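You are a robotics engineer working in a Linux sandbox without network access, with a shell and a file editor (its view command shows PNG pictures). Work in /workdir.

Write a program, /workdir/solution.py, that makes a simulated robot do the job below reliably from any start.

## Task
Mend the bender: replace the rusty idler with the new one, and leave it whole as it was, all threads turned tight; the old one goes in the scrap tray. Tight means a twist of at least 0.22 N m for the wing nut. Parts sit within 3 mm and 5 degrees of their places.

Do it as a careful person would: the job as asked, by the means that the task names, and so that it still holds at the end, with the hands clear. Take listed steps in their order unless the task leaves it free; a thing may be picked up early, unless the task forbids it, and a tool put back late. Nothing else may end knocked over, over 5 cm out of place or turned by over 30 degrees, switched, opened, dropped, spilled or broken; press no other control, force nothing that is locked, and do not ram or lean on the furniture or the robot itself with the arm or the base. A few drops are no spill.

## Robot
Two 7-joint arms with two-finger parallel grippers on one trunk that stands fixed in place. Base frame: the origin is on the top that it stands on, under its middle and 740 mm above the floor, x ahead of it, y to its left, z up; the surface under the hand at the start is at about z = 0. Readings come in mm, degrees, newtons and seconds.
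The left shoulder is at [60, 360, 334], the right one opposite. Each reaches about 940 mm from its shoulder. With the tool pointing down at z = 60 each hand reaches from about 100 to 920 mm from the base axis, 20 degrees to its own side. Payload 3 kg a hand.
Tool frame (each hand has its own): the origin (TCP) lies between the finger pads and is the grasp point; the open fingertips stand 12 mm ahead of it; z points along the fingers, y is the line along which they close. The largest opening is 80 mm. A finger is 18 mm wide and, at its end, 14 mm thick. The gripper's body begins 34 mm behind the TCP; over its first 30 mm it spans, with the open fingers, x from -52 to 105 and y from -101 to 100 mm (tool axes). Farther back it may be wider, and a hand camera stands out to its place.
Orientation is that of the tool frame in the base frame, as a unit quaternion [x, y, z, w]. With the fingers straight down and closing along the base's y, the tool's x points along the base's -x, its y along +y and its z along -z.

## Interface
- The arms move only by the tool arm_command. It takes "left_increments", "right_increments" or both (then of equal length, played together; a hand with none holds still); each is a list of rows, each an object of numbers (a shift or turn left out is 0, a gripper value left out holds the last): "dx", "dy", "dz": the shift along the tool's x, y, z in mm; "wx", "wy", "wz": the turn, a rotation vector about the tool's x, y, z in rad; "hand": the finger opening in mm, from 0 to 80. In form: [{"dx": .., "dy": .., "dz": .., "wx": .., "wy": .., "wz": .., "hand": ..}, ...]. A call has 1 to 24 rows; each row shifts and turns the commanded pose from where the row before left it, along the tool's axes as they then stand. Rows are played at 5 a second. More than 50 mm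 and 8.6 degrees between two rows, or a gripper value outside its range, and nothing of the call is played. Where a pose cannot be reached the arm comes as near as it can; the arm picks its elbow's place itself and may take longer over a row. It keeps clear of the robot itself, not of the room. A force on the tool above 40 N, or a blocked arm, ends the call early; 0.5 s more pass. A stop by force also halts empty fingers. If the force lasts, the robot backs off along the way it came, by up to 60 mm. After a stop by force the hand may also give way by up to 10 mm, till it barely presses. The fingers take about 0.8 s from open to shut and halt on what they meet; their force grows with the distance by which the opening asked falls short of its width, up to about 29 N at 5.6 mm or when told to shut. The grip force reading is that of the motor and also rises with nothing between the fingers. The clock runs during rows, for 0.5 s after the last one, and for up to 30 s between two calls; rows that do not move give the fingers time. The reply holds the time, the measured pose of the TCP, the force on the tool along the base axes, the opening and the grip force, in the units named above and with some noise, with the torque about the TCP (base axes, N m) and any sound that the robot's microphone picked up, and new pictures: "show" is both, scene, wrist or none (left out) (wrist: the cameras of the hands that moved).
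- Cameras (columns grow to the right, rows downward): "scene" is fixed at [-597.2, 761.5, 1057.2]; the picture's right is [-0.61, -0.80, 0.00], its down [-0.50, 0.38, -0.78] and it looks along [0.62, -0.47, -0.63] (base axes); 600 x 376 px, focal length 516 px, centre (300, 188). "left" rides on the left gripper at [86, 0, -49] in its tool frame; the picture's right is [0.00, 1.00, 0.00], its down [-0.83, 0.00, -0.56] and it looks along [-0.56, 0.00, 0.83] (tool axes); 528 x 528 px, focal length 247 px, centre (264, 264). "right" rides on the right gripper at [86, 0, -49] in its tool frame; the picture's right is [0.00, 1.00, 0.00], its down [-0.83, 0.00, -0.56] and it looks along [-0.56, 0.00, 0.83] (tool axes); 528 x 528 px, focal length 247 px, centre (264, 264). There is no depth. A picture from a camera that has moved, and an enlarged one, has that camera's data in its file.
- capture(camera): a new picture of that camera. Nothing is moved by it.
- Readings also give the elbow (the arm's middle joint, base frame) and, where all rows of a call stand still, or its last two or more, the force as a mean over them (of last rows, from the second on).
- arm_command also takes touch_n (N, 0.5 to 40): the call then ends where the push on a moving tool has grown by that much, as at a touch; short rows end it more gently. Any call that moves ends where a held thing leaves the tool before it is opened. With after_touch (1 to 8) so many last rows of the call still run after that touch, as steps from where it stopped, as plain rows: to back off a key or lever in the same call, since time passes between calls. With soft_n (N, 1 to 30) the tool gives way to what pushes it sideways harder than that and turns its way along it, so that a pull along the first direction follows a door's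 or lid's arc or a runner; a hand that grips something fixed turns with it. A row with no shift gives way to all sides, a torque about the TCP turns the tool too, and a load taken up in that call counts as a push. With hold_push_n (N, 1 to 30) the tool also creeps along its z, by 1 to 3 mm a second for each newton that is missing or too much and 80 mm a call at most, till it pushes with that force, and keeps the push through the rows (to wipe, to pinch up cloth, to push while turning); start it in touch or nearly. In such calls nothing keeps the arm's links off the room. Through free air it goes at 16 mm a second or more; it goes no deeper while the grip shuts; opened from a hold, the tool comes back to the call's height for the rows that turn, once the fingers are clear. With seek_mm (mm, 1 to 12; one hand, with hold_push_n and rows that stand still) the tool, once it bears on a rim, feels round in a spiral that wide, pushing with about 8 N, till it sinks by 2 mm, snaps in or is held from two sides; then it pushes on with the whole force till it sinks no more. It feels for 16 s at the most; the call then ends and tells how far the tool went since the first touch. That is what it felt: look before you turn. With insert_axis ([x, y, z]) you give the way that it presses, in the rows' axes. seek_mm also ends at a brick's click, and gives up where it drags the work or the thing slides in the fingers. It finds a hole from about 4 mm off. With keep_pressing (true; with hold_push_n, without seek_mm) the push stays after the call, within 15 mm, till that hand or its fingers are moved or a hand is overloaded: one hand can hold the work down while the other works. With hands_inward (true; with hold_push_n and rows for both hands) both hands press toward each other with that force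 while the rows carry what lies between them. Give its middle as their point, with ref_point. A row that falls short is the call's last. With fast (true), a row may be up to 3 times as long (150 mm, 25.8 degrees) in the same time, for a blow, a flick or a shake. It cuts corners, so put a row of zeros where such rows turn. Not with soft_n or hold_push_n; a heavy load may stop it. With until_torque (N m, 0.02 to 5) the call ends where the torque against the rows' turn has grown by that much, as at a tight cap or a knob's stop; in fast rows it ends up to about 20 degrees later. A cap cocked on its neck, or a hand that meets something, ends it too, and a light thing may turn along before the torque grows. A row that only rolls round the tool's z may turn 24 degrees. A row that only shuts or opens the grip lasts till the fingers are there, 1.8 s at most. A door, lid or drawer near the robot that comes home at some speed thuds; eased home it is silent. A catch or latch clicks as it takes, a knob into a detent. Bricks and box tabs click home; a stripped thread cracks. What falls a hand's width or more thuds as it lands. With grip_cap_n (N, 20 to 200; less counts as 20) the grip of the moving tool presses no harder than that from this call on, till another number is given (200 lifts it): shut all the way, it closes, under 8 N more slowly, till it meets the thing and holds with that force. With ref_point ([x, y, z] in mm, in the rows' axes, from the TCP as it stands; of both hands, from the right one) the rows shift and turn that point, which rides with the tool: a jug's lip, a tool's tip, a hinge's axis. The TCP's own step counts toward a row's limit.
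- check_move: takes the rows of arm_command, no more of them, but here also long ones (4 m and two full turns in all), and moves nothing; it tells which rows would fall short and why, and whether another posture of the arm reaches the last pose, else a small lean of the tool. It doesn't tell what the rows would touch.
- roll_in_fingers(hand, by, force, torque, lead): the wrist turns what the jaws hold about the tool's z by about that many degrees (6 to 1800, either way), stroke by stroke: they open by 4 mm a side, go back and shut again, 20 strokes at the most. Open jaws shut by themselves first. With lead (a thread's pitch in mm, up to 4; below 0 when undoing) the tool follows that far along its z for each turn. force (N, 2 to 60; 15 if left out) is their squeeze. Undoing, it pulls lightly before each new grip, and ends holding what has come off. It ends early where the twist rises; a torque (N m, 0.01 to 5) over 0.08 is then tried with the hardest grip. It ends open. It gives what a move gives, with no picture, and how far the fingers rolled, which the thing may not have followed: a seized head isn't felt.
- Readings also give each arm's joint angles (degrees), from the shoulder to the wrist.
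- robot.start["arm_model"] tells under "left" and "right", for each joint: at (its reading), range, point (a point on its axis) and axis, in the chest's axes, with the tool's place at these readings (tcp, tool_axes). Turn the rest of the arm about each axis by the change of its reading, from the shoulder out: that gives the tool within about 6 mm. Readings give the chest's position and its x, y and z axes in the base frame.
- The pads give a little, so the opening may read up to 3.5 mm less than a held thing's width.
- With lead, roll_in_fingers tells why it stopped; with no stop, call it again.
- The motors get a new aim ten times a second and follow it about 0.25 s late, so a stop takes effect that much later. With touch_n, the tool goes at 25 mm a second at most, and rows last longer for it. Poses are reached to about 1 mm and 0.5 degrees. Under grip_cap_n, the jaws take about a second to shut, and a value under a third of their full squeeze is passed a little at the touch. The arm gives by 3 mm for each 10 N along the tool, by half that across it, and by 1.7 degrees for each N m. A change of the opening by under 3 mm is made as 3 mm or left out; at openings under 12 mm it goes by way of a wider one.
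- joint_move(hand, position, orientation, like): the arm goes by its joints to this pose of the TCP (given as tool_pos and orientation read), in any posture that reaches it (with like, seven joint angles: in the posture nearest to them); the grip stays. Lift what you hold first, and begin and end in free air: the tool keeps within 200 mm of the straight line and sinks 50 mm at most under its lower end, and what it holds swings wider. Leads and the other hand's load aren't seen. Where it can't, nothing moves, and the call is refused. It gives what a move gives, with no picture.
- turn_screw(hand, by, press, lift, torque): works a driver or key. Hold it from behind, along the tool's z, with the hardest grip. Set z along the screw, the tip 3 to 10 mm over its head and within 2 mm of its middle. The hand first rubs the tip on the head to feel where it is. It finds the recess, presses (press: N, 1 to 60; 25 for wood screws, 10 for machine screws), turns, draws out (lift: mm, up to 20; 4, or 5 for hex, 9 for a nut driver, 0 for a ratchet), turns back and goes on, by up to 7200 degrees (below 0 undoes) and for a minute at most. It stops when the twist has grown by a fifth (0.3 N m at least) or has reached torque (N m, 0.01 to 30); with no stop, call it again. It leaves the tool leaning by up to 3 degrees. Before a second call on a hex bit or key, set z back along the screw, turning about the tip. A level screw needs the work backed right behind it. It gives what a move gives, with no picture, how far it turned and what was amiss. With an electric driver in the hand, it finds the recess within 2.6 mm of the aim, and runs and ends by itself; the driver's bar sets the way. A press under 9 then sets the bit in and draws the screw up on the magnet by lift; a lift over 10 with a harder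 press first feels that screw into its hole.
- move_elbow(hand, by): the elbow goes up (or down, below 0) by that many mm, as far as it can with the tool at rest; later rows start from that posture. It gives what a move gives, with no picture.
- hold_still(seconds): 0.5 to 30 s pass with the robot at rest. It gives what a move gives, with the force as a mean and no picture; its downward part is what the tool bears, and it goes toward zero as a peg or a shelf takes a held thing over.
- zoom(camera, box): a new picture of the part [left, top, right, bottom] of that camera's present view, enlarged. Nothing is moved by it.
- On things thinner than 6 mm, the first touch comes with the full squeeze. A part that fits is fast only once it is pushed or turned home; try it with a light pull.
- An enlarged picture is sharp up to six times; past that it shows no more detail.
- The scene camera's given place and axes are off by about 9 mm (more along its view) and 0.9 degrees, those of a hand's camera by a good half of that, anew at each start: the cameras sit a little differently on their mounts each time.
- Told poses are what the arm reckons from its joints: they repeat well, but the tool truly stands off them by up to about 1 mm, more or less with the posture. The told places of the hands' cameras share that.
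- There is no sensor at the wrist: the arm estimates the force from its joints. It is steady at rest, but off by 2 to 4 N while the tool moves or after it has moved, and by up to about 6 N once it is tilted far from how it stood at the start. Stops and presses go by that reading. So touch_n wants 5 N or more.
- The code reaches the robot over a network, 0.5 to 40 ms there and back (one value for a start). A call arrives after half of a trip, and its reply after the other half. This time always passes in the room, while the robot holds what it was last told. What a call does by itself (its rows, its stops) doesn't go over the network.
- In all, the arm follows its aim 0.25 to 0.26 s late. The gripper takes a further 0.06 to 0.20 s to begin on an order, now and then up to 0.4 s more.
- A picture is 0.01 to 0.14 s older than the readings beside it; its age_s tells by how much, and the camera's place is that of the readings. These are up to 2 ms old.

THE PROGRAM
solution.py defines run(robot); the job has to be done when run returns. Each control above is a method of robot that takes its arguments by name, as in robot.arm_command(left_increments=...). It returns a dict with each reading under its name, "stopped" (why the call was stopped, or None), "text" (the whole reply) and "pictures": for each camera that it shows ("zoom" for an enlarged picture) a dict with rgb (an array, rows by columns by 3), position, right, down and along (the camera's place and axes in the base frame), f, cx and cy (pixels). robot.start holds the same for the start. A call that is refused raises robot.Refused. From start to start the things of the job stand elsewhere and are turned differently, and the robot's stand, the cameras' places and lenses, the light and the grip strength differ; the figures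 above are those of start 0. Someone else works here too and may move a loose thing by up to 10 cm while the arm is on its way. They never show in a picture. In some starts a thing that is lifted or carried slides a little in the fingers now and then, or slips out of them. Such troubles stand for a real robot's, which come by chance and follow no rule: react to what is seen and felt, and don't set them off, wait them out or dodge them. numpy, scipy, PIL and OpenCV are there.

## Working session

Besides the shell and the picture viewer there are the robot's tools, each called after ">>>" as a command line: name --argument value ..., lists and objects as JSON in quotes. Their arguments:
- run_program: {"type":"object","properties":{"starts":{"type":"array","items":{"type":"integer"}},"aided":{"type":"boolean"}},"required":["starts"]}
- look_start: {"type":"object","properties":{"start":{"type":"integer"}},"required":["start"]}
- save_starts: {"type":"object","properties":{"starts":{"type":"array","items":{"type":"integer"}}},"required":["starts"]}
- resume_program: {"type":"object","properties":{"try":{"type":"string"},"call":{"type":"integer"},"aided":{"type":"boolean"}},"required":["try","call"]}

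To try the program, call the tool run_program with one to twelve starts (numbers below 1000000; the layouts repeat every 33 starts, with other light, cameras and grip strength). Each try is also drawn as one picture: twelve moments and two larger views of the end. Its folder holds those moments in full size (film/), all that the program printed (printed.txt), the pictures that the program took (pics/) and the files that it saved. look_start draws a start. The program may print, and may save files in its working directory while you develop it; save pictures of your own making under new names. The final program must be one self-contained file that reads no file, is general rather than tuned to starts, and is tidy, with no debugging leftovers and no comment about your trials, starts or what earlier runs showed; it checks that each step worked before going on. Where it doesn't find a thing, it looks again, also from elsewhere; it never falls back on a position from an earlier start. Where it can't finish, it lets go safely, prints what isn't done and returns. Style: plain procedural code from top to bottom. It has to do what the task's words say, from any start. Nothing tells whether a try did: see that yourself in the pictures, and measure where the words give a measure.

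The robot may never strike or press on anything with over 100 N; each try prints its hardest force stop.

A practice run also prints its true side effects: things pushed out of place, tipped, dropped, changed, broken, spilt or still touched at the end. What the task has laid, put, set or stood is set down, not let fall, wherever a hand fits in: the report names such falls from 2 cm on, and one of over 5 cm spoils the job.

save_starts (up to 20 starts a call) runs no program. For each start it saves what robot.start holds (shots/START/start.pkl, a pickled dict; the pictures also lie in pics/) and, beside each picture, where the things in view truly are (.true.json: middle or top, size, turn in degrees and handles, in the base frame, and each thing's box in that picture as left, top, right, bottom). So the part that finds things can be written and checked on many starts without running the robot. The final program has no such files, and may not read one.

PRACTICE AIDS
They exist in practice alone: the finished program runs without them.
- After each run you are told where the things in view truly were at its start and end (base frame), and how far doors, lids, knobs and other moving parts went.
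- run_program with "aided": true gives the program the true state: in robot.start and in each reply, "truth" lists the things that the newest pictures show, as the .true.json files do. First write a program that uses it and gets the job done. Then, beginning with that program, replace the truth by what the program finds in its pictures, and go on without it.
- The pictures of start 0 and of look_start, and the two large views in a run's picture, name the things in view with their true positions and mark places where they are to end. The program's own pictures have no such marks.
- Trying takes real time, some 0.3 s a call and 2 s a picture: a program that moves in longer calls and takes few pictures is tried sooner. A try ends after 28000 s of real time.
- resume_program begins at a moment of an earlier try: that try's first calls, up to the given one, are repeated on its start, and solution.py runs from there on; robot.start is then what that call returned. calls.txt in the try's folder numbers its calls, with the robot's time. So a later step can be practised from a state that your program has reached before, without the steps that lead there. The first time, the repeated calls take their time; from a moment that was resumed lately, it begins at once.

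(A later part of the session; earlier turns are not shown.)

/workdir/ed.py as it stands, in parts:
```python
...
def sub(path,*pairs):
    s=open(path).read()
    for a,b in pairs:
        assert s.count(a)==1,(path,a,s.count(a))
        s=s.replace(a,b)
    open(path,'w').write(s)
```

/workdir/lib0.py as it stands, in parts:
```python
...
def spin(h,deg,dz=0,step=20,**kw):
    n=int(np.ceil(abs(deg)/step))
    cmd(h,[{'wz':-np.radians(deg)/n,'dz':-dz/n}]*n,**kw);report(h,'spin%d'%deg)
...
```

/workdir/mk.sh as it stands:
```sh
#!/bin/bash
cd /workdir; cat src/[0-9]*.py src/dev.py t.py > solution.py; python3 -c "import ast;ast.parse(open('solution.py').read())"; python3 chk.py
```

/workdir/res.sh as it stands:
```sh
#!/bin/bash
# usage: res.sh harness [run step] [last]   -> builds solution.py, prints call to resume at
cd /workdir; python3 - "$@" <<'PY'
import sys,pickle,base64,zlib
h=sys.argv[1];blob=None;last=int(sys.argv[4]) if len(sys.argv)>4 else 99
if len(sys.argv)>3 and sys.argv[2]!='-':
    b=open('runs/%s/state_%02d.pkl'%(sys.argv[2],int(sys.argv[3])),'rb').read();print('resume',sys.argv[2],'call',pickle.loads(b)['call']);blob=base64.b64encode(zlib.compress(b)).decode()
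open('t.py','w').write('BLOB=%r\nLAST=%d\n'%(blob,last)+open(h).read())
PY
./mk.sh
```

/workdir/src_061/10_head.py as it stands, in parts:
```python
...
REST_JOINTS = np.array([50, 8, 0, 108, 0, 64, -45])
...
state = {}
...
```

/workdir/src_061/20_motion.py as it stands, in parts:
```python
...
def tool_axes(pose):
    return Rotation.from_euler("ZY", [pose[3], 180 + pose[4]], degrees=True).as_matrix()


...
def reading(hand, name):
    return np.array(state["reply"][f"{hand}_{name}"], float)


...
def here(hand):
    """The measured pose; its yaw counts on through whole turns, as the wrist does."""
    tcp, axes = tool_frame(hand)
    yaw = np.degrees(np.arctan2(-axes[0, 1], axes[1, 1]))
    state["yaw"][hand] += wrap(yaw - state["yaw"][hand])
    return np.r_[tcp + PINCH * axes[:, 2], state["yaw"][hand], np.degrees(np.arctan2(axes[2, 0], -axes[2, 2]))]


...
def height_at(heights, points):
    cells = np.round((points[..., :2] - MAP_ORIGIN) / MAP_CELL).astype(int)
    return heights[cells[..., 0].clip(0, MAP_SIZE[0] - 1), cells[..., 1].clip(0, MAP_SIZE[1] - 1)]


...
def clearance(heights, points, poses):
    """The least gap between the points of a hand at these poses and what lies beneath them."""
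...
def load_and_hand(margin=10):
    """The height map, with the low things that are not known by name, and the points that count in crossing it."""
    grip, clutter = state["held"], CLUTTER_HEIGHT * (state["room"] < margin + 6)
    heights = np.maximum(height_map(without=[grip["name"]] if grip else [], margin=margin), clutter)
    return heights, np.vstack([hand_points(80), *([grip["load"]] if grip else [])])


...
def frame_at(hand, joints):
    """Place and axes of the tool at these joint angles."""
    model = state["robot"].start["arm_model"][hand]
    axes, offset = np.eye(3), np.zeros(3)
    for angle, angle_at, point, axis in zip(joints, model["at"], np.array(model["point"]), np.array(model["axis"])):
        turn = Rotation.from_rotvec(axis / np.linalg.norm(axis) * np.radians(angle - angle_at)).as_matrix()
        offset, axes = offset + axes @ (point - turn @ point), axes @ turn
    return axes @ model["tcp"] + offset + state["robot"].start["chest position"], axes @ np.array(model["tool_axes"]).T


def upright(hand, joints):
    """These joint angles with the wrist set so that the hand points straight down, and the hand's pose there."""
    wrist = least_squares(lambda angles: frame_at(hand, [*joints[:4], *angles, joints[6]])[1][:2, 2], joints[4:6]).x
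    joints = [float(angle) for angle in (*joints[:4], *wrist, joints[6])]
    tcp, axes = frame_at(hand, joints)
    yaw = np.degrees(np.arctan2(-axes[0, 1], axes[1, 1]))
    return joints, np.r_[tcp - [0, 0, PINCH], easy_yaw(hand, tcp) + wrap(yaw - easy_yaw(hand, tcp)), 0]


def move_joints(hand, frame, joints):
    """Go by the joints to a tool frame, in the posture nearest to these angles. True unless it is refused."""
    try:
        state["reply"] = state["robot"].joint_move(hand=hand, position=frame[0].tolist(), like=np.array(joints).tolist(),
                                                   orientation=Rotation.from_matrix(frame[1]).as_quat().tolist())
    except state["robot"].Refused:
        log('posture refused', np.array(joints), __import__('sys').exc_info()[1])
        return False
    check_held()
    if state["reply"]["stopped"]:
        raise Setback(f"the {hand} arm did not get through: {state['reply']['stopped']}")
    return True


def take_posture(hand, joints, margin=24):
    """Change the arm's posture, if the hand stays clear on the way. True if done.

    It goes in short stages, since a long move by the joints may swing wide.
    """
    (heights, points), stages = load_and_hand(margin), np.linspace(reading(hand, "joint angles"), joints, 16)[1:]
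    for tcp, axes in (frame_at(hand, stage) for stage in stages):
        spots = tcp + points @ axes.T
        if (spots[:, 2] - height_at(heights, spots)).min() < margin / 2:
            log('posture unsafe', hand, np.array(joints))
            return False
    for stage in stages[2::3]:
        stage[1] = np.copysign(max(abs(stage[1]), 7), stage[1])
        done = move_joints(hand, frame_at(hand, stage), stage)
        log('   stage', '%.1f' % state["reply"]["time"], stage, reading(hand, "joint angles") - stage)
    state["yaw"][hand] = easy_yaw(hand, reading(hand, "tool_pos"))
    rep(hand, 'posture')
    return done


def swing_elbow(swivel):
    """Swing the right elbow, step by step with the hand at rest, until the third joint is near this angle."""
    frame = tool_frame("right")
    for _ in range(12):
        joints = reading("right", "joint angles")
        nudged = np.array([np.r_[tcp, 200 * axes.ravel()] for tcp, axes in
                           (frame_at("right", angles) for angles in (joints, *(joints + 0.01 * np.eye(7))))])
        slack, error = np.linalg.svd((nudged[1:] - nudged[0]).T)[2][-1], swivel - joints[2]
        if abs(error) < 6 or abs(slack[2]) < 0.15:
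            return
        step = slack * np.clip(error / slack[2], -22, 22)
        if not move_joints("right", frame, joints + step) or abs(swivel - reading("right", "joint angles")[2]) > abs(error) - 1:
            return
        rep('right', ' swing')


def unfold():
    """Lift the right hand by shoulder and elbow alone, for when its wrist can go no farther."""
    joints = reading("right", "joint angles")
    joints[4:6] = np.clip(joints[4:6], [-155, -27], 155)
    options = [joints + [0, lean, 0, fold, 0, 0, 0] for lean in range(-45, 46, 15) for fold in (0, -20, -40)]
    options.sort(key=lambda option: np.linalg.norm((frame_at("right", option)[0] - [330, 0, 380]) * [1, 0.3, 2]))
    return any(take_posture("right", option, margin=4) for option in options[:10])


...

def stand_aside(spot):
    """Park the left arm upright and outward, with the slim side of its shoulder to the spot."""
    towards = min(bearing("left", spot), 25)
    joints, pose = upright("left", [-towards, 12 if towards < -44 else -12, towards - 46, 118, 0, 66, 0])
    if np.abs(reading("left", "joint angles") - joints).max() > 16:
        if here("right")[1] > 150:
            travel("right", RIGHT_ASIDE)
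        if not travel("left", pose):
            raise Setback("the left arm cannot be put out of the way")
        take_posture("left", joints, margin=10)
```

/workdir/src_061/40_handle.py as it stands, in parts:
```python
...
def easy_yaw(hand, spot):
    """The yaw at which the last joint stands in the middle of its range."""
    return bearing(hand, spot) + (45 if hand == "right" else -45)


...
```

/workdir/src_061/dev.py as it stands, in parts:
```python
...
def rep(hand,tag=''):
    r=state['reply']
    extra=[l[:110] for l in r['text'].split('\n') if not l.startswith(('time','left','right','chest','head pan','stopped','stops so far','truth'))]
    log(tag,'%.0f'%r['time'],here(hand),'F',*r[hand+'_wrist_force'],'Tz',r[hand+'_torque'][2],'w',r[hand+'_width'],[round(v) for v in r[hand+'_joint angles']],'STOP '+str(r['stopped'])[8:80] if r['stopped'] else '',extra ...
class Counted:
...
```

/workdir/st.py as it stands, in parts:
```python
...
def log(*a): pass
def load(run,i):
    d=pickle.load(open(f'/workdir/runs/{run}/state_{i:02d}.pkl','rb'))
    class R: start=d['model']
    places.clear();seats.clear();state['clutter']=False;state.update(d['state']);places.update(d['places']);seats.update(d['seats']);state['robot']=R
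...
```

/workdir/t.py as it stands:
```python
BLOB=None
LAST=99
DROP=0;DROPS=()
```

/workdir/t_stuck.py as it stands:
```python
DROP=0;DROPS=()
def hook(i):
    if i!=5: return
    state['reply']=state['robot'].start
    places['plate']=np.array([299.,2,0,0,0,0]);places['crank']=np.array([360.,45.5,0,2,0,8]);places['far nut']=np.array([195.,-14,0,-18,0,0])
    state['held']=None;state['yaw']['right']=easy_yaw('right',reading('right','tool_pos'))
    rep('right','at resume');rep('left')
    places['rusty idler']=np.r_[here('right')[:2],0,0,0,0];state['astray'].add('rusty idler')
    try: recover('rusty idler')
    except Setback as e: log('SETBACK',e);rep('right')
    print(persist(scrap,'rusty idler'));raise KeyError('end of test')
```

```bash
cd /workdir; sed -E 's/  +/ /g; s/\[ /[/g' runs/062_start282/log.txt | grep -v " chk " | cut -c1-200 | head -50; grep " chk " runs/062_start282/log.txt | head -3 | cut -c1-200
```

```text
at resume 903 [379.9 -212.5 149.9 43.9 -20. ] F 0.7 0.8 1.4 Tz -0.18 w 51.9 [-1, 0, 10, 150, -140, -18, 108] 
 903 [455.9 718.2 355.7 51.7 0.2] F 0.9 0.7 0.0 Tz -0.04 w 80.0 [59, 15, -106, 118, 16, 68, -2] 
 stage 903.9 [-0.6 -7. 9.5 149.6 -140. -17.7 108. ] [-0.8 0.1 1. -0.3 -0.7 -0.3 0.8]
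 stage 904.8 [-0.6 -12. 9.5 149.6 -140. -17.7 108. ] [-1. 0. 0.9 0. 0.5 -0.1 -0.6]
 stage 905.6 [-0.6 -18. 9.5 149.6 -140. -17.7 108. ] [-0.7 0.1 0.2 0.2 1.5 -0.2 -1.8]
 stage 906.5 [-0.6 -24. 9.5 149.6 -140. -17.7 108. ] [-1.4 -0.3 0.8 0.4 2.2 -0.3 -2.6]
 stage 907.4 [-0.6 -30. 9.5 149.6 -140. -17.7 108. ] [-2.2 -0.2 1.2 0.3 3. -0.8 -3.3]
posture 907 [429.9 -213.6 334.4 40. -42.1] F 1.4 0.5 1.1 Tz -0.3 w 51.9 [-3, -30, 11, 150, -137, -18, 105] 
untwist 907 [429.9 -213.6 334.4 40. -42.1] F 1.4 0.5 1.1 Tz -0.3 w 51.9 [-3, -30, 11, 150, -137, -18, 105] 
posture unsafe right [-2.8 -8. 52.8 108. 6.5 76.9 -45. ]
posture unsafe right [50. 8. 0. 108. -0. 64. -45.]
 stage 908.5 [-2.8 -30.2 10.7 149.9 -137. -18.5 104.7] [-1.8 -0.3 0.7 0.6 3.3 -0.6 -3.8]
 stage 909.2 [-2.8 -30.2 10.7 149.9 -137. -18.5 104.7] [-1.8 -0.3 0.7 0.6 3.3 -0.6 -3.8]
 stage 910.0 [-2.8 -30.2 10.7 149.9 -137. -18.5 104.7] [-1.8 -0.3 0.7 0.6 3.3 -0.6 -3.8]
 stage 910.7 [-2.8 -30.2 10.7 149.9 -137. -18.5 104.7] [-1.8 -0.3 0.7 0.6 3.3 -0.6 -3.8]
 stage 911.4 [-2.8 -30.2 10.7 149.9 -137. -18.5 104.7] [-1.8 -0.3 0.7 0.6 3.3 -0.6 -3.8]
posture 911 [430. -213.9 334.7 40. -42.1] F 1.2 1.1 1.2 Tz -0.34 w 51.9 [-5, -30, 11, 150, -134, -19, 101] 
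untwist 911 [430. -213.9 334.7 40. -42.1] F 1.2 1.1 1.2 Tz -0.34 w 51.9 [-5, -30, 11, 150, -134, -19, 101] 
posture unsafe right [-4.6 -8. 54.6 108. 6.7 76.7 -45. ]
posture unsafe right [50. 8. 0. 108. -0. 64. -45.]
 stage 912.6 [-4.6 -30.5 11.4 150.5 -133.7 -19.1 100.9] [-1.9 -0.4 1.1 0.6 3.1 -0.6 -3.3]
 stage 913.4 [-4.6 -30.5 11.4 150.5 -133.7 -19.1 100.9] [-1.8 -0.4 0.9 0.7 3.1 -0.5 -3.4]
 stage 914.1 [-4.6 -30.5 11.4 150.5 -133.7 -19.1 100.9] [-1.8 -0.4 0.9 0.6 3.1 -0.5 -3.4]
 stage 914.8 [-4.6 -30.5 11.4 150.5 -133.7 -19.1 100.9] [-1.8 -0.4 0.9 0.6 3.1 -0.5 -3.4]
 stage 915.5 [-4.6 -30.5 11.4 150.5 -133.7 -19.1 100.9] [-1.8 -0.4 0.9 0.6 3.1 -0.5 -3.4]
posture 916 [430.1 -213.8 334.7 40. -42.1] F 1.5 0.7 1.3 Tz -0.28 w 51.9 [-6, -31, 12, 151, -131, -20, 98] 
untwist 916 [430.1 -213.8 334.7 40. -42.1] F 1.5 0.7 1.3 Tz -0.28 w 51.9 [-6, -31, 12, 151, -131, -20, 98] 
posture unsafe right [-6.4 -8. 56.4 108. 6.8 76.5 -45. ]
posture unsafe right [50. 8. 0. 108. -0. 64. -45.]
 stage 916.4 [-6.4 -30.9 12.3 151.1 -130.6 -19.6 97.5] [-0.1 0.1 0. -0.1 0. -0.2 0. ]
 stage 917.1 [-6.4 -30.9 12.3 151.1 -130.6 -19.6 97.5] [-0.1 0.1 0. -0.1 0. -0.2 0. ]
 stage 917.9 [-6.4 -30.9 12.3 151.1 -130.6 -19.6 97.5] [-0.1 0.1 0. -0.1 0. -0.2 0. ]
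 stage 918.6 [-6.4 -30.9 12.3 151.1 -130.6 -19.6 97.5] [-0.1 0.1 0. -0.1 0. -0.2 0. ]
 stage 919.3 [-6.4 -30.9 12.3 151.1 -130.6 -19.6 97.5] [-0.1 0.1 0. -0.1 0. -0.2 0. ]
posture 919 [430.8 -214.7 335.7 40. -42.1] F 1.2 1.1 0.8 Tz -0.32 w 51.9 [-6, -31, 12, 151, -131, -20, 98] 
SETBACK the right hand gets no view of the bench
 919 [430.8 -214.7 335.7 40. -42.1] F 1.2 1.1 0.8 Tz -0.32 w 51.9 [-6, -31, 12, 151, -131, -20, 98] 
 stage 920.3 [-6.5 -30.8 12.3 151. -130.6 -19.8 97.5] [0. 0. 0. 0. 0. 0. 0.]
 stage 921.0 [-6.5 -30.8 12.3 151. -130.6 -19.8 97.5] [0. 0. 0. 0. 0. 0. 0.]
 stage 921.7 [-6.5 -30.8 12.3 151. -130.6 -19.8 97.5] [0. 0. 0. 0. 0. 0. 0.]
 stage 922.5 [-6.5 -30.8 12.3 151. -130.6 -19.8 97.5] [0. 0. 0. 0. 0. 0. 0.]
 stage 923.2 [-6.5 -30.8 12.3 151. -130.6 -19.8 97.5] [0. 0. 0. 0. 0. 0. 0.]
posture 923 [430.8 -214.8 335.7 40. -42.1] F 1.2 1.0 0.8 Tz -0.33 w 51.9 [-6, -31, 12, 151, -131, -20, 98] 
untwist 923 [430.8 -214.8 335.7 40. -42.1] F 1.2 1.0 0.8 Tz -0.33 w 51.9 [-6, -31, 12, 151, -131, -20, 98] 
posture unsafe right [-6.5 -8. 56.5 108. 6.9 76.5 -45. ]
posture unsafe right [50. 8. 0. 108. -0. 64. -45.]
 stage 942.2 [-6.5 -30.8 12.3 151. -130.6 -19.8 97.5] [0. 0. 0. 0. 0. 0. 0.]
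 stage 942.9 [-6.5 -30.8 12.3 151. -130.6 -19.8 97.5] [0. 0. 0. 0. 0. 0. 0.]
 stage 943.6 [-6.5 -30.8 12.3 151. -130.6 -19.8 97.5] [0. 0. 0. 0. 0. 0. 0.]
 stage 944.3 [-6.5 -30.8 12.3 151. -130.6 -19.8 97.5] [0. 0. 0. 0. 0. 0. 0.]
      chk [ 379.9 -212.5  149.9   43.9   -0. ] row 3, 4 (row 3: joint 6, 7 at its end (1 is at the shoulder); short by 3.0 mm an
      chk [ 379.9 -212.5  149.9   43.9   -0. ] row 3, 4, 5, 6 (row 3: joint 6, 7 at its end (1 is at the shoulder); short by 3.0
      chk [ 379.9 -212.5  149.9   43.9   -0. ] row 4, 5, 6, 7, 8, 9, 18 (row 4: joint 6, 7 at its end (1 is at the shoulder); sh
```

```bash
cd /workdir; cat > /tmp/e.py <<'E'
from ed import sub
s=open('src/20_motion.py').read()
a=s.index('def take_posture');b=s.index('def swing_elbow')
s=s[:a]+'''def stages_between(first, last):
    """Postures on the way between two others: a long move by the joints may swing wide, and an upright shoulder may spin."""
    stages = np.linspace(first, last, int(np.ceil(np.abs(last - first).max() / 24)) + 1)[1:]
    stages[:, 1] = np.copysign(np.maximum(np.abs(stages[:, 1]), 7), stages[:, 1])
    return list(stages)


def sweeps_clear(hand, postures, heights, points, gap):
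    """Whether the hand stays a gap above all things while the joints go through the postures."""
    for first, last in zip(postures, postures[1:]):
        for tcp, axes in (frame_at(hand, joints) for joints in np.linspace(first, last, 4)[1:]):
            spots = tcp + points @ axes.T
            if (spots[:, 2] - height_at(heights, spots)).min() < gap:
                return False
    return True


def take_posture(hand, joints, margin, detours=()):
    """Change the arm's posture, directly or by the first of the detours on which the hand stays clear."""
    start, tight, wide = reading(hand, "joint angles"), load_and_hand(4), load_and_hand(margin)
    for detour in (start, *detours):
        out, on = stages_between(start, detour), stages_between(detour, joints)
        if sweeps_clear(hand, [start, *out], *tight, 2) and sweeps_clear(hand, [detour, *on], *wide, margin / 2):
            for stage in out + on:
                move_joints(hand, frame_at(hand, stage), stage)
                log('   stage', '%.1f' % state["reply"]["time"], stage, reading(hand, "joint angles") - stage)
            state["yaw"][hand] = easy_yaw(hand, reading(hand, "tool_pos"))
            rep(hand, 'posture')
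            return
    log('posture unsafe', hand, start)


'''+s[b:]
a=s.index('def unfold');b=s.index('def stand_aside')
s=s[:a]+'''def unwind():
    """Bring the right arm to its rest by the joints; if need be, shoulder and elbow first lift the hand to where it can swing."""
    rest, pose = upright("right", REST_JOINTS)
    travel("right", pose)
    joints = reading("right", "joint angles")
    joints[4:6] = np.clip(joints[4:6], [-155, -27], 155)
    detours = [np.r_[np.clip(joints[0] + turn, -160, 160), lean, joints[2], fold, joints[4:]]
               for turn, lean, fold in product(range(-60, 61, 20), (-45, -25, -8, 8, 25, 45), (70, 95, 120, 145))]
    take_posture("right", rest, 24, sorted(detours, key=lambda detour: np.linalg.norm(detour - joints)))


def untwist():
    """Over many moves the right arm winds itself up: ease its wrist and raise its elbow, or else unwind it."""
    if reading("right", "joint angles")[5] < -15:
        travel("right", here("right") * [1, 1, 1, 1, 0])
    if abs(reading("right", "joint angles")[2]) > (45 if state["held"] else 20):
        swing_elbow(0)
    if np.any(np.abs(reading("right", "joint angles")[[2, 4]]) > [85, 110]):
        unwind()


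'''+s[b:]
s=s.replace('''    joints = [float(angle) for angle in (*joints[:4], *wrist, joints[6])]
''','''    joints = np.r_[joints[:4], wrist, joints[6]]
''').replace('take_posture("left", joints, margin=10)','take_posture("left", joints, 10)').replace("like=np.array(joints).tolist(),","like=joints.tolist(),")
open('src/20_motion.py','w').write(s)
sub('src/35_find.py',('        unfold()\n','        unwind()\n'))
E
PYTHONPATH=. python3 /tmp/e.py; ./res.sh t_job.py - ; grep -n "unfold\|take_posture\|upright(\"" src/*.py | cut -c1-160
cat > utest.py <<'E'
exec(open('/workdir/st.py').read())
import time,sys
np.set_printoptions(precision=0,suppress=True,linewidth=200)
rng=np.random.default_rng(1)
def rep(*a): pass
def travel(*a,**k): return False
moved=[]
def move_joints(hand,frame,joints): moved.append(joints.copy());state['reply'][hand+'_joint angles']=list(joints);return True
for run in ('052_start249','052_start235','051_start255','052_start258'):
    load(run,5);R=np.array(state['robot'].start['arm_model']['right']['range'],float);H,P=load_and_hand(4)
    ok=n=0;worst=0;low=[];far=[]
    while n<50:
        pose=np.r_[rng.uniform(80,500),rng.uniform(-480,400),rng.uniform(90,300),rng.uniform(-180,180),rng.uniform(-35,55)]
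        if clearance(H,P,[pose])<6: continue
        A=tool_axes(pose)
        q0=np.r_[rng.uniform(-40,100),rng.uniform(-20,50),rng.uniform(-100,100),rng.uniform(90,165),rng.choice([-140,140,0]),rng.uniform(-25,30),rng.uniform(-200,110)]
        def f(q):
            t,a=frame_at('right',q);return np.r_[t-pose[:3],200*(a-A).ravel(),0.02*(q-q0)]
        r=least_squares(f,q0,bounds=(R[:,0]+2,R[:,1]-2),max_nfev=30);q=r.x
        if np.abs(r.fun[:12]).max()>3 or not(abs(q[2])>85 or abs(q[4])>110) or abs(q[1])>75: continue
        n+=1;state['reply']['right_joint angles']=list(q);moved.clear();t0=time.time();unwind();worst=max(worst,time.time()-t0)
        if moved:
            ok+=1;T=np.array([frame_at('right',m)[0] for m in moved]);far.append([T[:,0].min(),T[:,1].min(),T[:,1].max(),T[:,2].max(),len(moved)])
        else: print('  stuck',pose,q)
    far=np.array(far);print(run,ok,n,'%.1fs'%worst,far[:,:2].min(0),far[:,2:].max(0))
load('052_start249',5);state['reply']['right_joint angles']=[-1,0,10,150,-140,-18,108];moved.clear();unwind()
for m in moved: print(m,frame_at('right',m)[0])
E
time python3 utest.py
```

```text
undefined hook in run0
src/20_motion.py:336:def take_posture(hand, joints, margin, detours=()):
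src/20_motion.py:369:    rest, pose = upright("right", REST_JOINTS)
src/20_motion.py:375:    take_posture("right", rest, 24, sorted(detours, key=lambda detour: np.linalg.norm(detour - joints)))
src/20_motion.py:391:    joints, pose = upright("left", [-towards, 12 if towards < -44 else -12, towards - 46, 118, 0, 66, 0])
src/20_motion.py:397:        take_posture("left", joints, 10)
  stuck [419.  75. 166.  94. -33.] [  19.   33.   21.  104. -147.  -31.   95.]
  stuck [ 427. -426.  110.  167.   33.] [ -75.    6.   60.  153. -162.    9.  -22.]
  stuck [207. -74. 258.  56. -31.] [   9.  -37.   33.  163. -119.  -31.  117.]
  stuck [ 309. -271.  169.  -15.  -28.] [ -26.  -30.   54.  163. -160.  -15. -155.]
  stuck [ 406. -124.  121. -120.   51.] [ 113.  -59. -111.  149. -162.   13.  -98.]
  stuck [ 265. -418.  114.  -86.   12.] [  81.  -19. -101.  156.  162.  -27.  -98.]
  stuck [ 308. -381.   91. -139.   44.] [  59.  -49. -124.  162. -162.   -5. -130.]
  stuck [ 250. -305.  111. -157.   11.] [  -7.  -11.    4.  172. -146.  -10.  -59.]
  stuck [ 320.  -38.   91. -109.    3.] [  64.   27.  -18.  121. -162.  -31.  -38.]
  stuck [ 266. -338.  164. -111.   41.] [ 55. -49. -85. 164. 162. -27. -78.]
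052_start249 40 50 0.4s [  67. -372.] [371. 748.  10.]
  stuck [ 310. -403.  164. -132.   37.] [  48.  -31.  -96.  159. -162.  -23. -112.]
  stuck [ 394. -427.  148.  132.   22.] [ 141.   16. -157.  172.  -57.    7.  -92.]
  stuck [ 326. -464.  138. -151.   51.] [  51.  -38. -132.  166. -113.  -21. -181.]
  stuck [ 182. -440.  121.  162.   -1.] [  88.   17. -135.  172. -151.  -24.  -57.]
052_start235 46 50 0.4s [  85. -366.] [348. 583.  10.]
  stuck [187. 385. 107. 170. -21.] [-137.  -72. -123.   67.  -37.   64.  -80.]
  stuck [ 339. -447.  138.   95.   46.] [ 153.   16. -151.  172.  -68.   42.  -33.]
051_start255 48 50 0.2s [  76. -338.] [335. 551.  10.]
  stuck [ 259. -423.  163.   45.  -22.] [  -3.  -12.  -48.  165. -151.  -28.   58.]
  stuck [ 392. -354.  126. -149.   27.] [  66.  -36. -101.  166. -108.   10. -145.]
  stuck [ 147. -138.  105. -148.   51.] [  25.  -59.  140.  172.  138.    1. -182.]
  stuck [ 354. -299.  130. -135.   51.] [  67.  -58. -114.  164. -162.    3. -119.]
  stuck [ 445. -290.  116. -115.   17.] [ -17.   19.   14.  133. -152.  -25.  -94.]
  stuck [ 159.   19.  240. -168.   -5.] [-134.   20. -152.  152.   18.   50. -132.]
  stuck [ 332. -349.  122. -144.    9.] [ -12.    2.    3.  154. -161.  -19.  -62.]
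  stuck [ 165.  -95.  285. -142.   41.] [  27.  -54.   39.  161. -149.  -28.    3.]
  stuck [305. -74. 196.  22. -29.] [ 156.   22. -107.  145. -156.  -17. -172.]
  stuck [ 280. -367.  109. -147.   34.] [-134.   32.  102.  172.  162.   -1.  -50.]
  stuck [ 255. -445.  205.  128.   14.] [ 124.   31. -150.  165. -162.  -31.   10.]
052_start258 39 50 0.5s [  29. -348.] [325. 559.  11.]
[  19.   -7.   10.  140. -140.  -18.  108.] [389. -72. 255.]
[  39.   -7.   10.  130. -140.  -18.  108.] [311.  72. 328.]
[  59.   -8.   10.  120. -140.  -18.  108.] [164. 179. 419.]
[  58.   -7.    9.  118. -120.   -6.   86.] [210. 223. 470.]
[  56.   -7.    7.  117. -100.    5.   64.] [279. 236. 522.]
[ 55.  -7.   6. 115. -80.  17.  42.] [354. 218. 553.]
[ 54.   7.   4. 113. -60.  29.  21.] [437. 208. 394.]
[ 53.   7.   3. 111. -40.  41.  -1.] [472. 159. 380.]
[ 51.   7.   1. 110. -20.  52. -23.] [471. 118. 358.]
[ 50.   8.   0. 108.  -0.  64. -45.] [443.  96. 334.]
real	0m47.828s
user	0m46.996s
sys	0m0.520s
```

```bash
cd /workdir; cat > /tmp/e.py <<'E'
from ed import sub
sub('src/20_motion.py',('''    """Change the arm's posture, directly or by the first of the detours on which the hand stays clear."""
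    start, tight, wide = reading(hand, "joint angles"), load_and_hand(4), load_and_hand(margin)
    for detour in (start, *detours):
        out, on = stages_between(start, detour), stages_between(detour, joints)
        if sweeps_clear(hand, [start, *out], *tight, 2) and sweeps_clear(hand, [detour, *on], *wide, margin / 2):
''','''    """Change the arm's posture so that the hand stays clear: directly, or by a detour at which the wrist turns first."""
    start, tight, wide = reading(hand, "joint angles"), load_and_hand(4), load_and_hand(margin)
    for lifted, eased in [(start, start), *((detour, np.r_[detour[:4], joints[4:]]) for detour in detours)]:
        out, on = stages_between(start, lifted), stages_between(lifted, eased) + stages_between(eased, joints)
        if sweeps_clear(hand, [start, *out], *tight, 2) and sweeps_clear(hand, [lifted, *on], *wide, margin / 2):
'''))
E
PYTHONPATH=. python3 /tmp/e.py; ./res.sh t_job.py - ; time python3 utest.py
```

```text
undefined hook in run0
  stuck [ 308. -381.   91. -139.   44.] [  59.  -49. -124.  162. -162.   -5. -130.]
  stuck [ 266. -338.  164. -111.   41.] [ 55. -49. -85. 164. 162. -27. -78.]
052_start249 48 50 0.9s [ 110. -365.] [371. 769.  15.]
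  stuck [ 394. -427.  148.  132.   22.] [ 141.   16. -157.  172.  -57.    7.  -92.]
  stuck [ 326. -464.  138. -151.   51.] [  51.  -38. -132.  166. -113.  -21. -181.]
052_start235 48 50 0.8s [  85. -454.] [323. 595.  16.]
  stuck [187. 385. 107. 170. -21.] [-137.  -72. -123.   67.  -37.   64.  -80.]
  stuck [ 339. -447.  138.   95.   46.] [ 153.   16. -151.  172.  -68.   42.  -33.]
051_start255 48 50 0.3s [ 115. -359.] [400. 669.  15.]
  stuck [ 259. -423.  163.   45.  -22.] [  -3.  -12.  -48.  165. -151.  -28.   58.]
  stuck [ 392. -354.  126. -149.   27.] [  66.  -36. -101.  166. -108.   10. -145.]
  stuck [ 147. -138.  105. -148.   51.] [  25.  -59.  140.  172.  138.    1. -182.]
  stuck [ 354. -299.  130. -135.   51.] [  67.  -58. -114.  164. -162.    3. -119.]
  stuck [ 159.   19.  240. -168.   -5.] [-134.   20. -152.  152.   18.   50. -132.]
  stuck [ 280. -367.  109. -147.   34.] [-134.   32.  102.  172.  162.   -1.  -50.]
  stuck [ 255. -445.  205.  128.   14.] [ 124.   31. -150.  165. -162.  -31.   10.]
052_start258 43 50 0.7s [ 106. -337.] [308. 512.  15.]
[   9.  -12.   10.  148. -140.  -18.  108.] [ 392. -151.  243.]
[  19.  -25.   10.  145. -140.  -18.  108.] [373. -85. 343.]
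[  19.  -25.   10.  145. -120.   -6.   86.] [417. -57. 379.]
[  19.  -25.   10.  145. -100.    5.   64.] [463. -63. 409.]
[ 19. -25.  10. 145. -80.  17.  42.] [497. -94. 422.]
[ 19. -25.  10. 145. -60.  29.  21.] [ 511. -136.  411.]
[ 19. -25.  10. 145. -40.  41.  -1.] [ 498. -172.  383.]
[ 19. -25.  10. 145. -20.  52. -23.] [ 460. -188.  347.]
[ 19. -25.  10. 145.  -0.  64. -45.] [ 403. -178.  320.]
[ 34.  -8.   5. 126.  -0.  64. -45.] [441. -47. 341.]
[ 50.   8.   0. 108.  -0.  64. -45.] [443.  96. 334.]
real	0m47.662s
user	0m47.223s
sys	0m0.363s
```

```bash
cd /workdir; ./res.sh t_stuck.py 052_start249 5
```

```text
resume 052_start249 call 546
```

>>> resume_program --try "061_start282" --call 668 --aided true

```text
start 282: the program ran to its end; ended at 1083 s after 150 calls; force stops 0; side effects: none; picture: runs/063_start282/film.png
truly, at the start (base frame, mm): idler middle [106.0, 192.0, 31.0], turned -90.0 degrees; idler middle [250.0, 215.0, 15.0], turned 37.0 degrees; top plate middle [122.0, 150.0, 57.0], turned -90.0 degrees; crank middle [175.0, 150.0, 100.0], turned 0.0 degrees; wing nut middle [120.0, 242.0, 65.0], turned -90.0 degrees; wing nut middle [120.0, 58.0, 65.0], turned -90.0 degrees; shaft cap middle [137.0, 150.0, 102.0], turned -90.0 degrees; scrap tray top [160.0, -170.0, 4.0], turned -90.0 degrees; leaflet middle [434.0, 380.0, 133.0], turned -99.0 degrees; rolled hoop middle [460.0, -310.0, 10.0], turned -90.0 degrees; rolled hoop middle [440.0, -150.0, 10.0], turned -90.0 degrees
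truly, at the end (base frame, mm): idler middle [106.0, 192.0, 31.0], turned -90.0 degrees; idler middle [250.0, 215.0, 15.0], turned 37.0 degrees; drive roller middle [136.0, 150.0, 59.0], turned -90.0 degrees; top plate middle [285.0, 2.0, 10.0], turned -90.0 degrees; crank middle [403.0, 47.0, 30.0], turned 2.0 degrees; wing nut middle [195.0, -14.0, 12.0], turned -18.0 degrees; wing nut middle [331.0, -150.0, 12.0], turned 83.0 degrees; shaft cap middle [360.0, -76.0, 10.0], turned -128.0 degrees; rusty idler middle [167.0, -119.0, 19.0], turned -10.0 degrees; scrap tray top [160.0, -170.0, 4.0], turned -90.0 degrees; scrap tray middle [160.0, -170.0, 15.0], turned -90.0 degrees; rolled hoop middle [440.0, -150.0, 10.0], turned -90.0 degrees; rolled hoop middle [460.0, -310.0, 10.0], turned -90.0 degrees; leaflet middle [435.0, 406.0, 133.0], turned -98.0 degrees
the rusty idler slipped out of the fingers
True
CRASH KeyError('end of test')
```

```bash
cd /workdir; sed -E 's/  +/ /g; s/\[ /[/g' runs/063_start282/log.txt | grep -v " chk " | cut -c1-190 | head -70
```

```text
at resume 903 [379.9 -212.5 149.9 43.9 -20. ] F 0.7 0.8 1.4 Tz -0.18 w 51.9 [-1, 0, 10, 150, -140, -18, 108] 
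 903 [455.9 718.2 355.7 51.7 0.2] F 0.9 0.7 0.0 Tz -0.04 w 80.0 [59, 15, -106, 118, 16, 68, -2] 
 stage 904.1 [9.4 -12.5 9.5 147.3 -140. -17.7 108. ] [-6.4 -0.5 5.4 0.6 4.2 -0.7 -4.3]
 stage 905.2 [19.4 -25. 9.5 145. -140. -17.7 108. ] [-3.1 -0.6 1.4 1.3 6.4 -0.6 -7.3]
 stage 906.3 [19.4 -25. 9.5 145. -120. -6. 86.1] [-0.4 0. 0.5 -0.2 -1. -0.1 1.2]
 stage 907.5 [19.4 -25. 9.5 145. -100. 5.6 64.3] [0.8 0. -0.6 0. -0.3 0.5 0.3]
 stage 908.8 [19.4 -25. 9.5 145. -80. 17.3 42.4] [-0.5 -0.2 0.4 0.1 0.7 -0.2 -0.6]
 stage 910.0 [19.4 -25. 9.5 145. -60. 29. 20.6] [-0.4 0.1 0.4 0. 0.3 -0.2 -0.1]
 stage 911.2 [19.4 -25. 9.5 145. -40. 40.7 -1.3] [0.7 0. -0.6 0. -0.2 0.2 0.1]
 stage 912.5 [19.4 -25. 9.5 145. -20. 52.3 -23.1] [-0.1 -0.1 0.1 0. 0. 0.1 0. ]
 stage 913.7 [19.4 -25. 9.5 145. -0. 64. -45. ] [1.5 0.2 -1.4 -0.1 -0.8 0.1 0.7]
 stage 915.1 [34.7 -8.5 4.8 126.5 -0. 64. -45. ] [0.2 0. -0.2 0. -0.1 -0. 0.2]
 stage 917.1 [50. 8. 0. 108. -0. 64. -45.] [-2. 0. 2.1 0.1 -0.3 -0. 0.2]
posture 917 [442.8 95.4 327. 94.9 0. ] F 0.1 1.8 -0.5 Tz -0.21 w 51.9 [48, 8, 2, 108, 0, 64, -45] 
locate leaflet [161.8 227.7 0. 0.3 0. 0. ] 0.38
locate tray [168.4 -163.7 0. 0. 0. 0. ] 0.38
 on seat None 0.00
 hint [423.8 -165.3 20.3] 0.26
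 fit rusty idler up/free 0.89 sc 0.74
 close 3 [423.8 -165.3 20.3] [428.7 -160.4 20.3] 0.74 slope 89
search rusty idler [379.9 -212.5 0. 0. 0. 0. ] 3 [440.6 -151.3 0. -57.7 88.9 5.5] TRUE [([429, -160, 20], -53, 90)]
upend rusty idler [428.7 -160.4 20.3 37.8 -25. ] end [55 45 35] opening 56
took rusty idler 979 [428.7 -160. 19.4 37.8 -24.8] F -0.8 0.8 1.2 Tz -0.09 w 39.4 [65, 27, -27, 142, 139, 14, -132] 
 lifted 982 [428.8 -160.2 49.4 37.6 -24.7] F 0.2 -0.3 -3.4 Tz 0.07 w 39.4 [64, 21, -26, 144, 134, 10, -129] 
 stage 988.4 [67.5 9.1 -18.6 107.8 3.4 64.3 -47.4] [-2. -0.1 2. -0.1 -0.3 -0. 0.1]
 stage 989.6 [50. 8. 0. 108. -0. 64. -45.] [-1. 0.1 1. -0.2 -0.1 0.3 0. ]
posture 990 [443. 95.6 327.5 94.9 0.1] F -0.6 0.9 -3.4 Tz -0.08 w 39.4 [49, 8, 1, 108, 0, 64, -45] 
SETBACK the right hand did not get through: stopped in row 12 (right hand): the arm was blocked; the commanded pose is now the measured one
 993 [442.8 108. 35.9 96. 11.3] F 0.4 2.3 -1.3 Tz -0.16 w 39.4 [54, 39, -2, 107, -10, 43, -36] STOP in row 12 (right hand): the arm was blocked; the commanded pose is now t ['the right wrist
grip right [428.7 -160.4 20.3 13.7 15.5] [60, 15, 0, 0]
SETBACK the rusty idler slipped out of the fingers
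 1002 [428.8 -160.4 75.2 13.7 15.2] F -2.6 1.8 -0.3 Tz 0.11 w 0.0 [44, 15, -16, 142, 12, 40, 4] 
 on seat None 0.00
 hint [445.5 -157.1 15. ] 0.30
 fit rusty idler up/free 1.00 sc 0.71
 close 3 [445.5 -157.1 15. ] [448.2 -156.9 15. ] 0.71 slope 0
search rusty idler [428.8 -160.4 0. -57.7 88.9 5.5] 3 [448.2 -156.9 0. 158.1 0. 0. ] TRUE [([449, -156, 15], -39, 180)]
 swing 1056 [486.7 -174.8 195.4 157.5 15.3] F -0.1 1.4 1.1 Tz -0.12 w 80.0 [34, -5, -10, 149, -26, 27, -111] 
 swing 1057 [486.7 -174.8 195.6 157.5 15.4] F -0.4 1.2 1.5 Tz -0.11 w 80.0 [25, -5, -1, 150, -25, 27, -112] 
grip right [448.2 -156.9 15. 72.6 10. ] [60, 15, 0, 0]
look rusty idler [448.2 -156.9 0. 158.1 0. 0. ] [-1.5 -4.3 0. 0. 0. 0. ] 0.30
took rusty idler 1068 [446.9 -161.3 15.9 72.2 9.8] F -0.2 2.7 0.7 Tz -0.32 w 39.8 [28, 23, 0, 142, -18, 22, -28] 
 lifted 1071 [447.2 -160.8 32.5 72.3 9.7] F -1.5 1.5 -2.8 Tz -0.21 w 39.8 [27, 21, 1, 143, -17, 25, -29] 
set rusty idler gap 0.7 1078 [168.2 -123.9 19.7 101.4 10.1] F -0.7 1.2 1.9 Tz -0.17 w 39.8 [47, 11, 9, 169, -49, 12, 4] 
tray [-15.8 6.4 0. 0.3 0. 0. ] 0.26
Traceback (most recent call last):
 File "solution.py", line 1931, in run
 try: run0(robot)
 ~~~~^^^^^^^
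 File "solution.py", line 1945, in run0
 if 'hook' in globals(): hook(i)
 ~~~~^^^
 File "solution.py", line 1962, in hook
 print(persist(scrap,'rusty idler'));raise KeyError('end of test')
 ^^^^^^^^^^^^^^^^^^^^^^^^^^^^^
KeyError: 'end of test'
```

View /workdir/runs/063_start282/film.png

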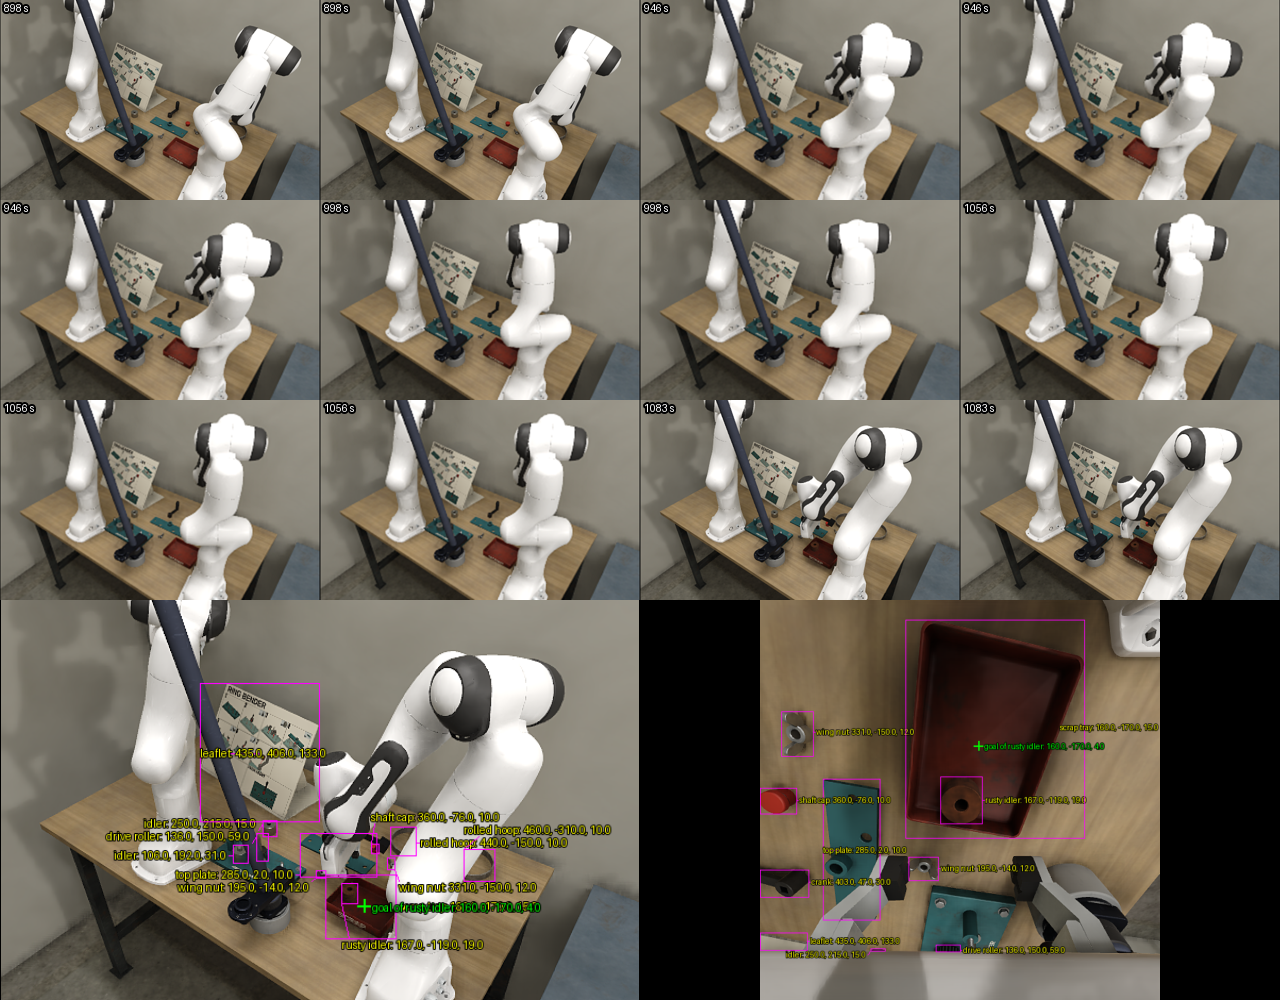

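```bash
cd /workdir; sed -n 1,175p src/30_see.py; ls runs/063_start282/pics | head -8
```

```text
# ---------------------------------------------------------------- seeing

def ramp(values, low, high):
    return np.clip((values - low) / (high - low), 0, 1)


def colour_maps(rgb, hand):
    """How much each pixel looks like each material, judged against the wood of the bench."""
    logs = np.log(cv2.GaussianBlur(rgb.astype(np.float32), (0, 0), 0.7) + 8)
    tones = np.dstack([logs[..., 0] - logs[..., 1], logs[..., 2] - logs[..., 1], logs.mean(axis=2)])
    if hand not in state["wood"]:
        state["wood"][hand] = np.median(tones[(np.abs(tones[..., 0] - 0.2) < 0.2) & (tones[..., 1] < -0.15)], axis=0)
    redder, bluer, lighter = np.moveaxis(tones - state["wood"][hand], 2, 0)
    teal, pale, warm = ramp(-redder, 0.22, 0.45), ramp(bluer - redder, 0.1, 0.26), ramp(redder, 0.1, 0.28)
    grey = pale * (1 - teal)
    return dict(teal=teal, print=pale, red=ramp(redder, 0.46, 0.68), warm=warm,
                rust=warm * ramp(-bluer, -0.08, -0.02), steel=grey * ramp(lighter, -1.1, -0.8),
                black=grey * ramp(-lighter, 0.3, 0.7), wood=(1 - pale) * (1 - warm) * ramp(lighter, -0.9, -0.6))


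def project(view, points):
    """Pixels of points of the base frame, allowing for how the camera really sits on its mount."""
    mount = state["mount"][view["hand"]]
    local = (points - view["position"]) @ np.array([view["right"], view["down"], view["along"]]).T - mount[:3]
    local = local @ Rotation.from_rotvec(mount[3:], degrees=True).as_matrix()
    return local[..., :2] / np.maximum(local[..., 2:], 1) * view["f"] + [view["cx"], view["cy"]]


def sample(image, pixels):
    """Values of an image at an array (rows, columns, 2) of pixels; NaN outside it."""
    return cv2.remap(image, (pixels - 0.5).astype(np.float32), None, cv2.INTER_LINEAR,
                     borderMode=cv2.BORDER_CONSTANT, borderValue=np.nan)


def view_of(picture, hand):
    """A picture with its colour maps, which are NaN where the hand itself is in the way."""
    view = dict(picture, hand=hand)
    tcp, axes = tool_frame(hand)
    half = reading(hand, "width") / 2
    finger = np.array([[x, half + y, z] for x in (-11, 11) for y, z in ((-2, 14), (15, 14), (28, -20), (28, -34), (-2, -34))])
    body = np.array([[x, y, z] for x in (-20, 22) for y in (-102, 102) for z in (-33, -70)])
    hidden = np.zeros(picture["rgb"].shape[:2], np.uint8)
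    for corners in (finger, finger * [1, -1, 1], body):
        cv2.fillConvexPoly(hidden, cv2.convexHull(project(view, tcp + corners @ axes.T).astype(np.int32)), 1)
    view["maps"] = {colour: np.where(hidden, np.nan, values).astype(np.float32)
                    for colour, values in colour_maps(picture["rgb"], hand).items()}
    return view


def photograph(hand, spot=None, radius=0):
    """A view from a hand's camera; with a spot, enlarged to what lies within the radius of it."""
    camera = dict(state["robot"].capture(camera=hand)["pictures"][hand], hand=hand)
    if spot is None:
        return view_of(camera, hand)
    half = min(radius * camera["f"] / np.linalg.norm(spot - camera["position"]), camera["cx"])
    middle = np.clip(project(camera, spot), half, 2 * camera["cx"] - half)
    box = np.r_[middle - half, middle + half].astype(int).tolist()
    return view_of(state["robot"].zoom(camera=hand, box=box)["pictures"]["zoom"], hand)


@cache
def marks(kind, roll, step):
    """Points just inside and just outside a thing's outline from above, in its own axes.

    Steel and black paint show their colour only on top, since their sides mirror the bench.
    """
    if kind == "leaflet":
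        rims = [[(y, gap) for y in range(-200, 201, 16)] + [(y, z) for y in (gap - 210, 210 - gap) for z in range(0, 150, 12)]
                for gap in (step / 2, 1.5 * step, -step / 2, -1.5 * step)]
        points = np.array([[(LEAFLET_SLOPE * z - 97, y, z) if z >= 0 else (z - 97, y, 0) for y, z in rim] for rim in rims])
        return np.vstack(points[:2]), np.vstack(points[2:])
    axes = Rotation.from_euler("X", roll, degrees=True).as_matrix()
    corners = np.vstack(SHAPES[kind]) @ axes.T
    lows, highs = corners.min(axis=0), corners.max(axis=0)
    spans = [step * np.arange(low // step - 2, high // step + 4) for low, high in zip(lows[:2], highs[:2])]
    grid = np.stack(np.meshgrid(*spans, np.arange(lows[2], highs[2] + 0.1), indexing="ij"), -1)
    solid = fills(kind, grid @ axes) & (np.linalg.norm(grid @ axes[:, :2], axis=-1) >= BORES.get(kind, 0))
    covered = solid.any(axis=2)
    gap, nearest = distance_transform_edt(~covered, return_indices=True)
    levels = [np.where(solid, grid[..., 2], -999).max(axis=2), np.where(solid, grid[..., 2], 999).min(axis=2)]
    sheets = [np.dstack([grid[:, :, 0, :2], level[tuple(nearest)]]) @ axes
              for level in levels[:1 if COLOURS[kind] in GREYS else 2]]
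    bands = covered & (distance_transform_edt(covered) <= 2), ~covered & (gap <= 2)
    return tuple(np.vstack([sheet[band] for sheet in sheets]) for band in bands)


def colour_of(name):
    return COLOURS.get(name, COLOURS[kind_of(name)])


def views_needed(kind):
    return 1 if kind in ("tray", "leaflet") else 2


def match(views, name, guesses, step):
    """How well a thing shows at each of these places, from 0 to 1, in the one or two views that show it best."""
    if not views:
        return np.zeros(len(guesses))
    kind, colour = kind_of(name), colour_of(name)
    turns = Rotation.from_euler("Z", guesses[:, 3:4], degrees=True).as_matrix()
    origin, axes = frame_of(name, guesses[0] * [0, 0, 1, 0, 1, 1])
    shares = []
    for least_seen, points in zip((0.7, 0.02), marks(kind, guesses[0, 4], step)):
        points = np.random.default_rng(0).permutation(points)[:80 if len(guesses) > 500 else 500] @ axes.T
        points = np.swapaxes(turns @ points.T, 1, 2) + guesses[:, None, :3] + [0, 0, origin[2] - guesses[0, 2]]
        values = np.array([sample(view["maps"][colour], project(view, points)) for view in views])
        shares.append(np.nansum(values, axis=2) / np.maximum(np.isfinite(values).sum(axis=2), least_seen * values.shape[2]))
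    inside, outside = shares
    return np.sort(np.sqrt(inside) * (inside - outside), axis=0)[-views_needed(kind):].mean(axis=0)


def refine(views, name, place, reach):
    """The best place for a thing within about `reach` of a first guess, and its score."""
    kind = kind_of(name)
    step, radius = GRAINS[kind], np.linalg.norm(marks(kind, place[4], GRAINS[kind])[0][:, :2], axis=1).max()
    turns = (0,) if kind in ROUND and place[4] % 180 == 0 else (-2, -1, 0, 1, 2)
    moves = np.array([[x, y, 0, turn * 57 / radius, 0, 0] for x in range(-2, 3) for y in range(-2, 3) for turn in turns])
    for grain, span, finest in ((3 * step, reach, step), (step, min(reach, 5 * step), 0.15 * step)):
        while span > finest:
            guesses = place + moves * span / 2
            scores = match(views, name, guesses, grain)
            place, span = guesses[scores.argmax()], span * 0.6
    return place, scores.max()


def find(views, name, allowed, floors=None, yaws=None):
    """The best places for a thing on the allowed cells of the map, with their scores.

    floors tells how high the thing would rest on each cell.
    """
    kind, step = kind_of(name), 3 * GRAINS[kind_of(name)]
    stride = max(int(step / MAP_CELL), 1)
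    spots = map_points(0 if floors is None else floors)[::stride, ::stride]
    found = []
    for roll, lean in RESTS.get(kind, [(0, 0)]):
        origin, axes = frame_of(name, np.array([0, 0, 0, 0, roll, lean]))
        inner = origin + marks(kind, roll, step)[0] @ axes.T
        radii = np.linalg.norm(inner[:, :2], axis=1)
        seen = [sample(view["maps"][colour_of(name)], project(view, spots + [0, 0, inner[radii.argmin(), 2]])) > 0.4 for view in views]
        near = sum(distance_transform_edt(~shown) * stride * MAP_CELL < radii.min() + 2 * step for shown in seen)
        likely = allowed[::stride, ::stride] & (near >= np.clip(len(views), 1, views_needed(kind)))
        turns = [0] if kind in ROUND and roll % 180 == 0 else np.arange(*(yaws or (0, 360)), 80 * step / radii.max())
        guesses = np.array([[*spot, turn, roll, lean] for spot in spots[likely] for turn in turns])
        if len(guesses):
            scores = np.concatenate([match(views, name, batch, step) for batch in np.array_split(guesses, len(guesses) // 4000 + 1)])
            for _ in range(4):
                best = guesses[scores.argmax()]
                found.append(refine(views, name, best, 1.7 * step))
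                close_by = np.linalg.norm(guesses[:, :2] - best[:2], axis=1) < 3 * step
                scores[close_by & (np.abs(wrap(guesses[:, 3] - best[3])) < 45)] = -1
    return found


def base_edges(view):
    """Points on the outline of the bender's base in a view, with the outward directions in pixels."""
    corners = SHAPES["bender"][0]
    place = places["bender"]
    hull = corners[ConvexHull(project(view, placed(corners, place))).vertices]
    points, normals = [], []
    for first, second in zip(hull, np.roll(hull, -1, axis=0)):
        if first[2] == second[2]:
            along = np.subtract(*project(view, placed(np.array([second, first]), place)))
            points += list(np.linspace(first, second, 44)[3:-3])
            normals += [np.array([along[1], -along[0]]) / np.linalg.norm(along)] * 38
    return np.array(points), np.array(normals)


def fit_bender(views):
    """Fit the bender's place, and the seat of the right camera with it, to the edges of its base. Returns their scatter."""
    for reach in (14, 7, 4, 3):
        offsets = np.arange(-reach - 2, reach + 2.1, 0.25)
        seen = []
        for view in views:
            points, normals = base_edges(view)
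            lines = project(view, placed(points, places["bender"]))[:, None] + offsets[:, None] * normals[:, None]
760_right.json
760_right.png
764_right.json
764_right.png
768_right.json
768_right.png
771_right.json
771_right.png
```

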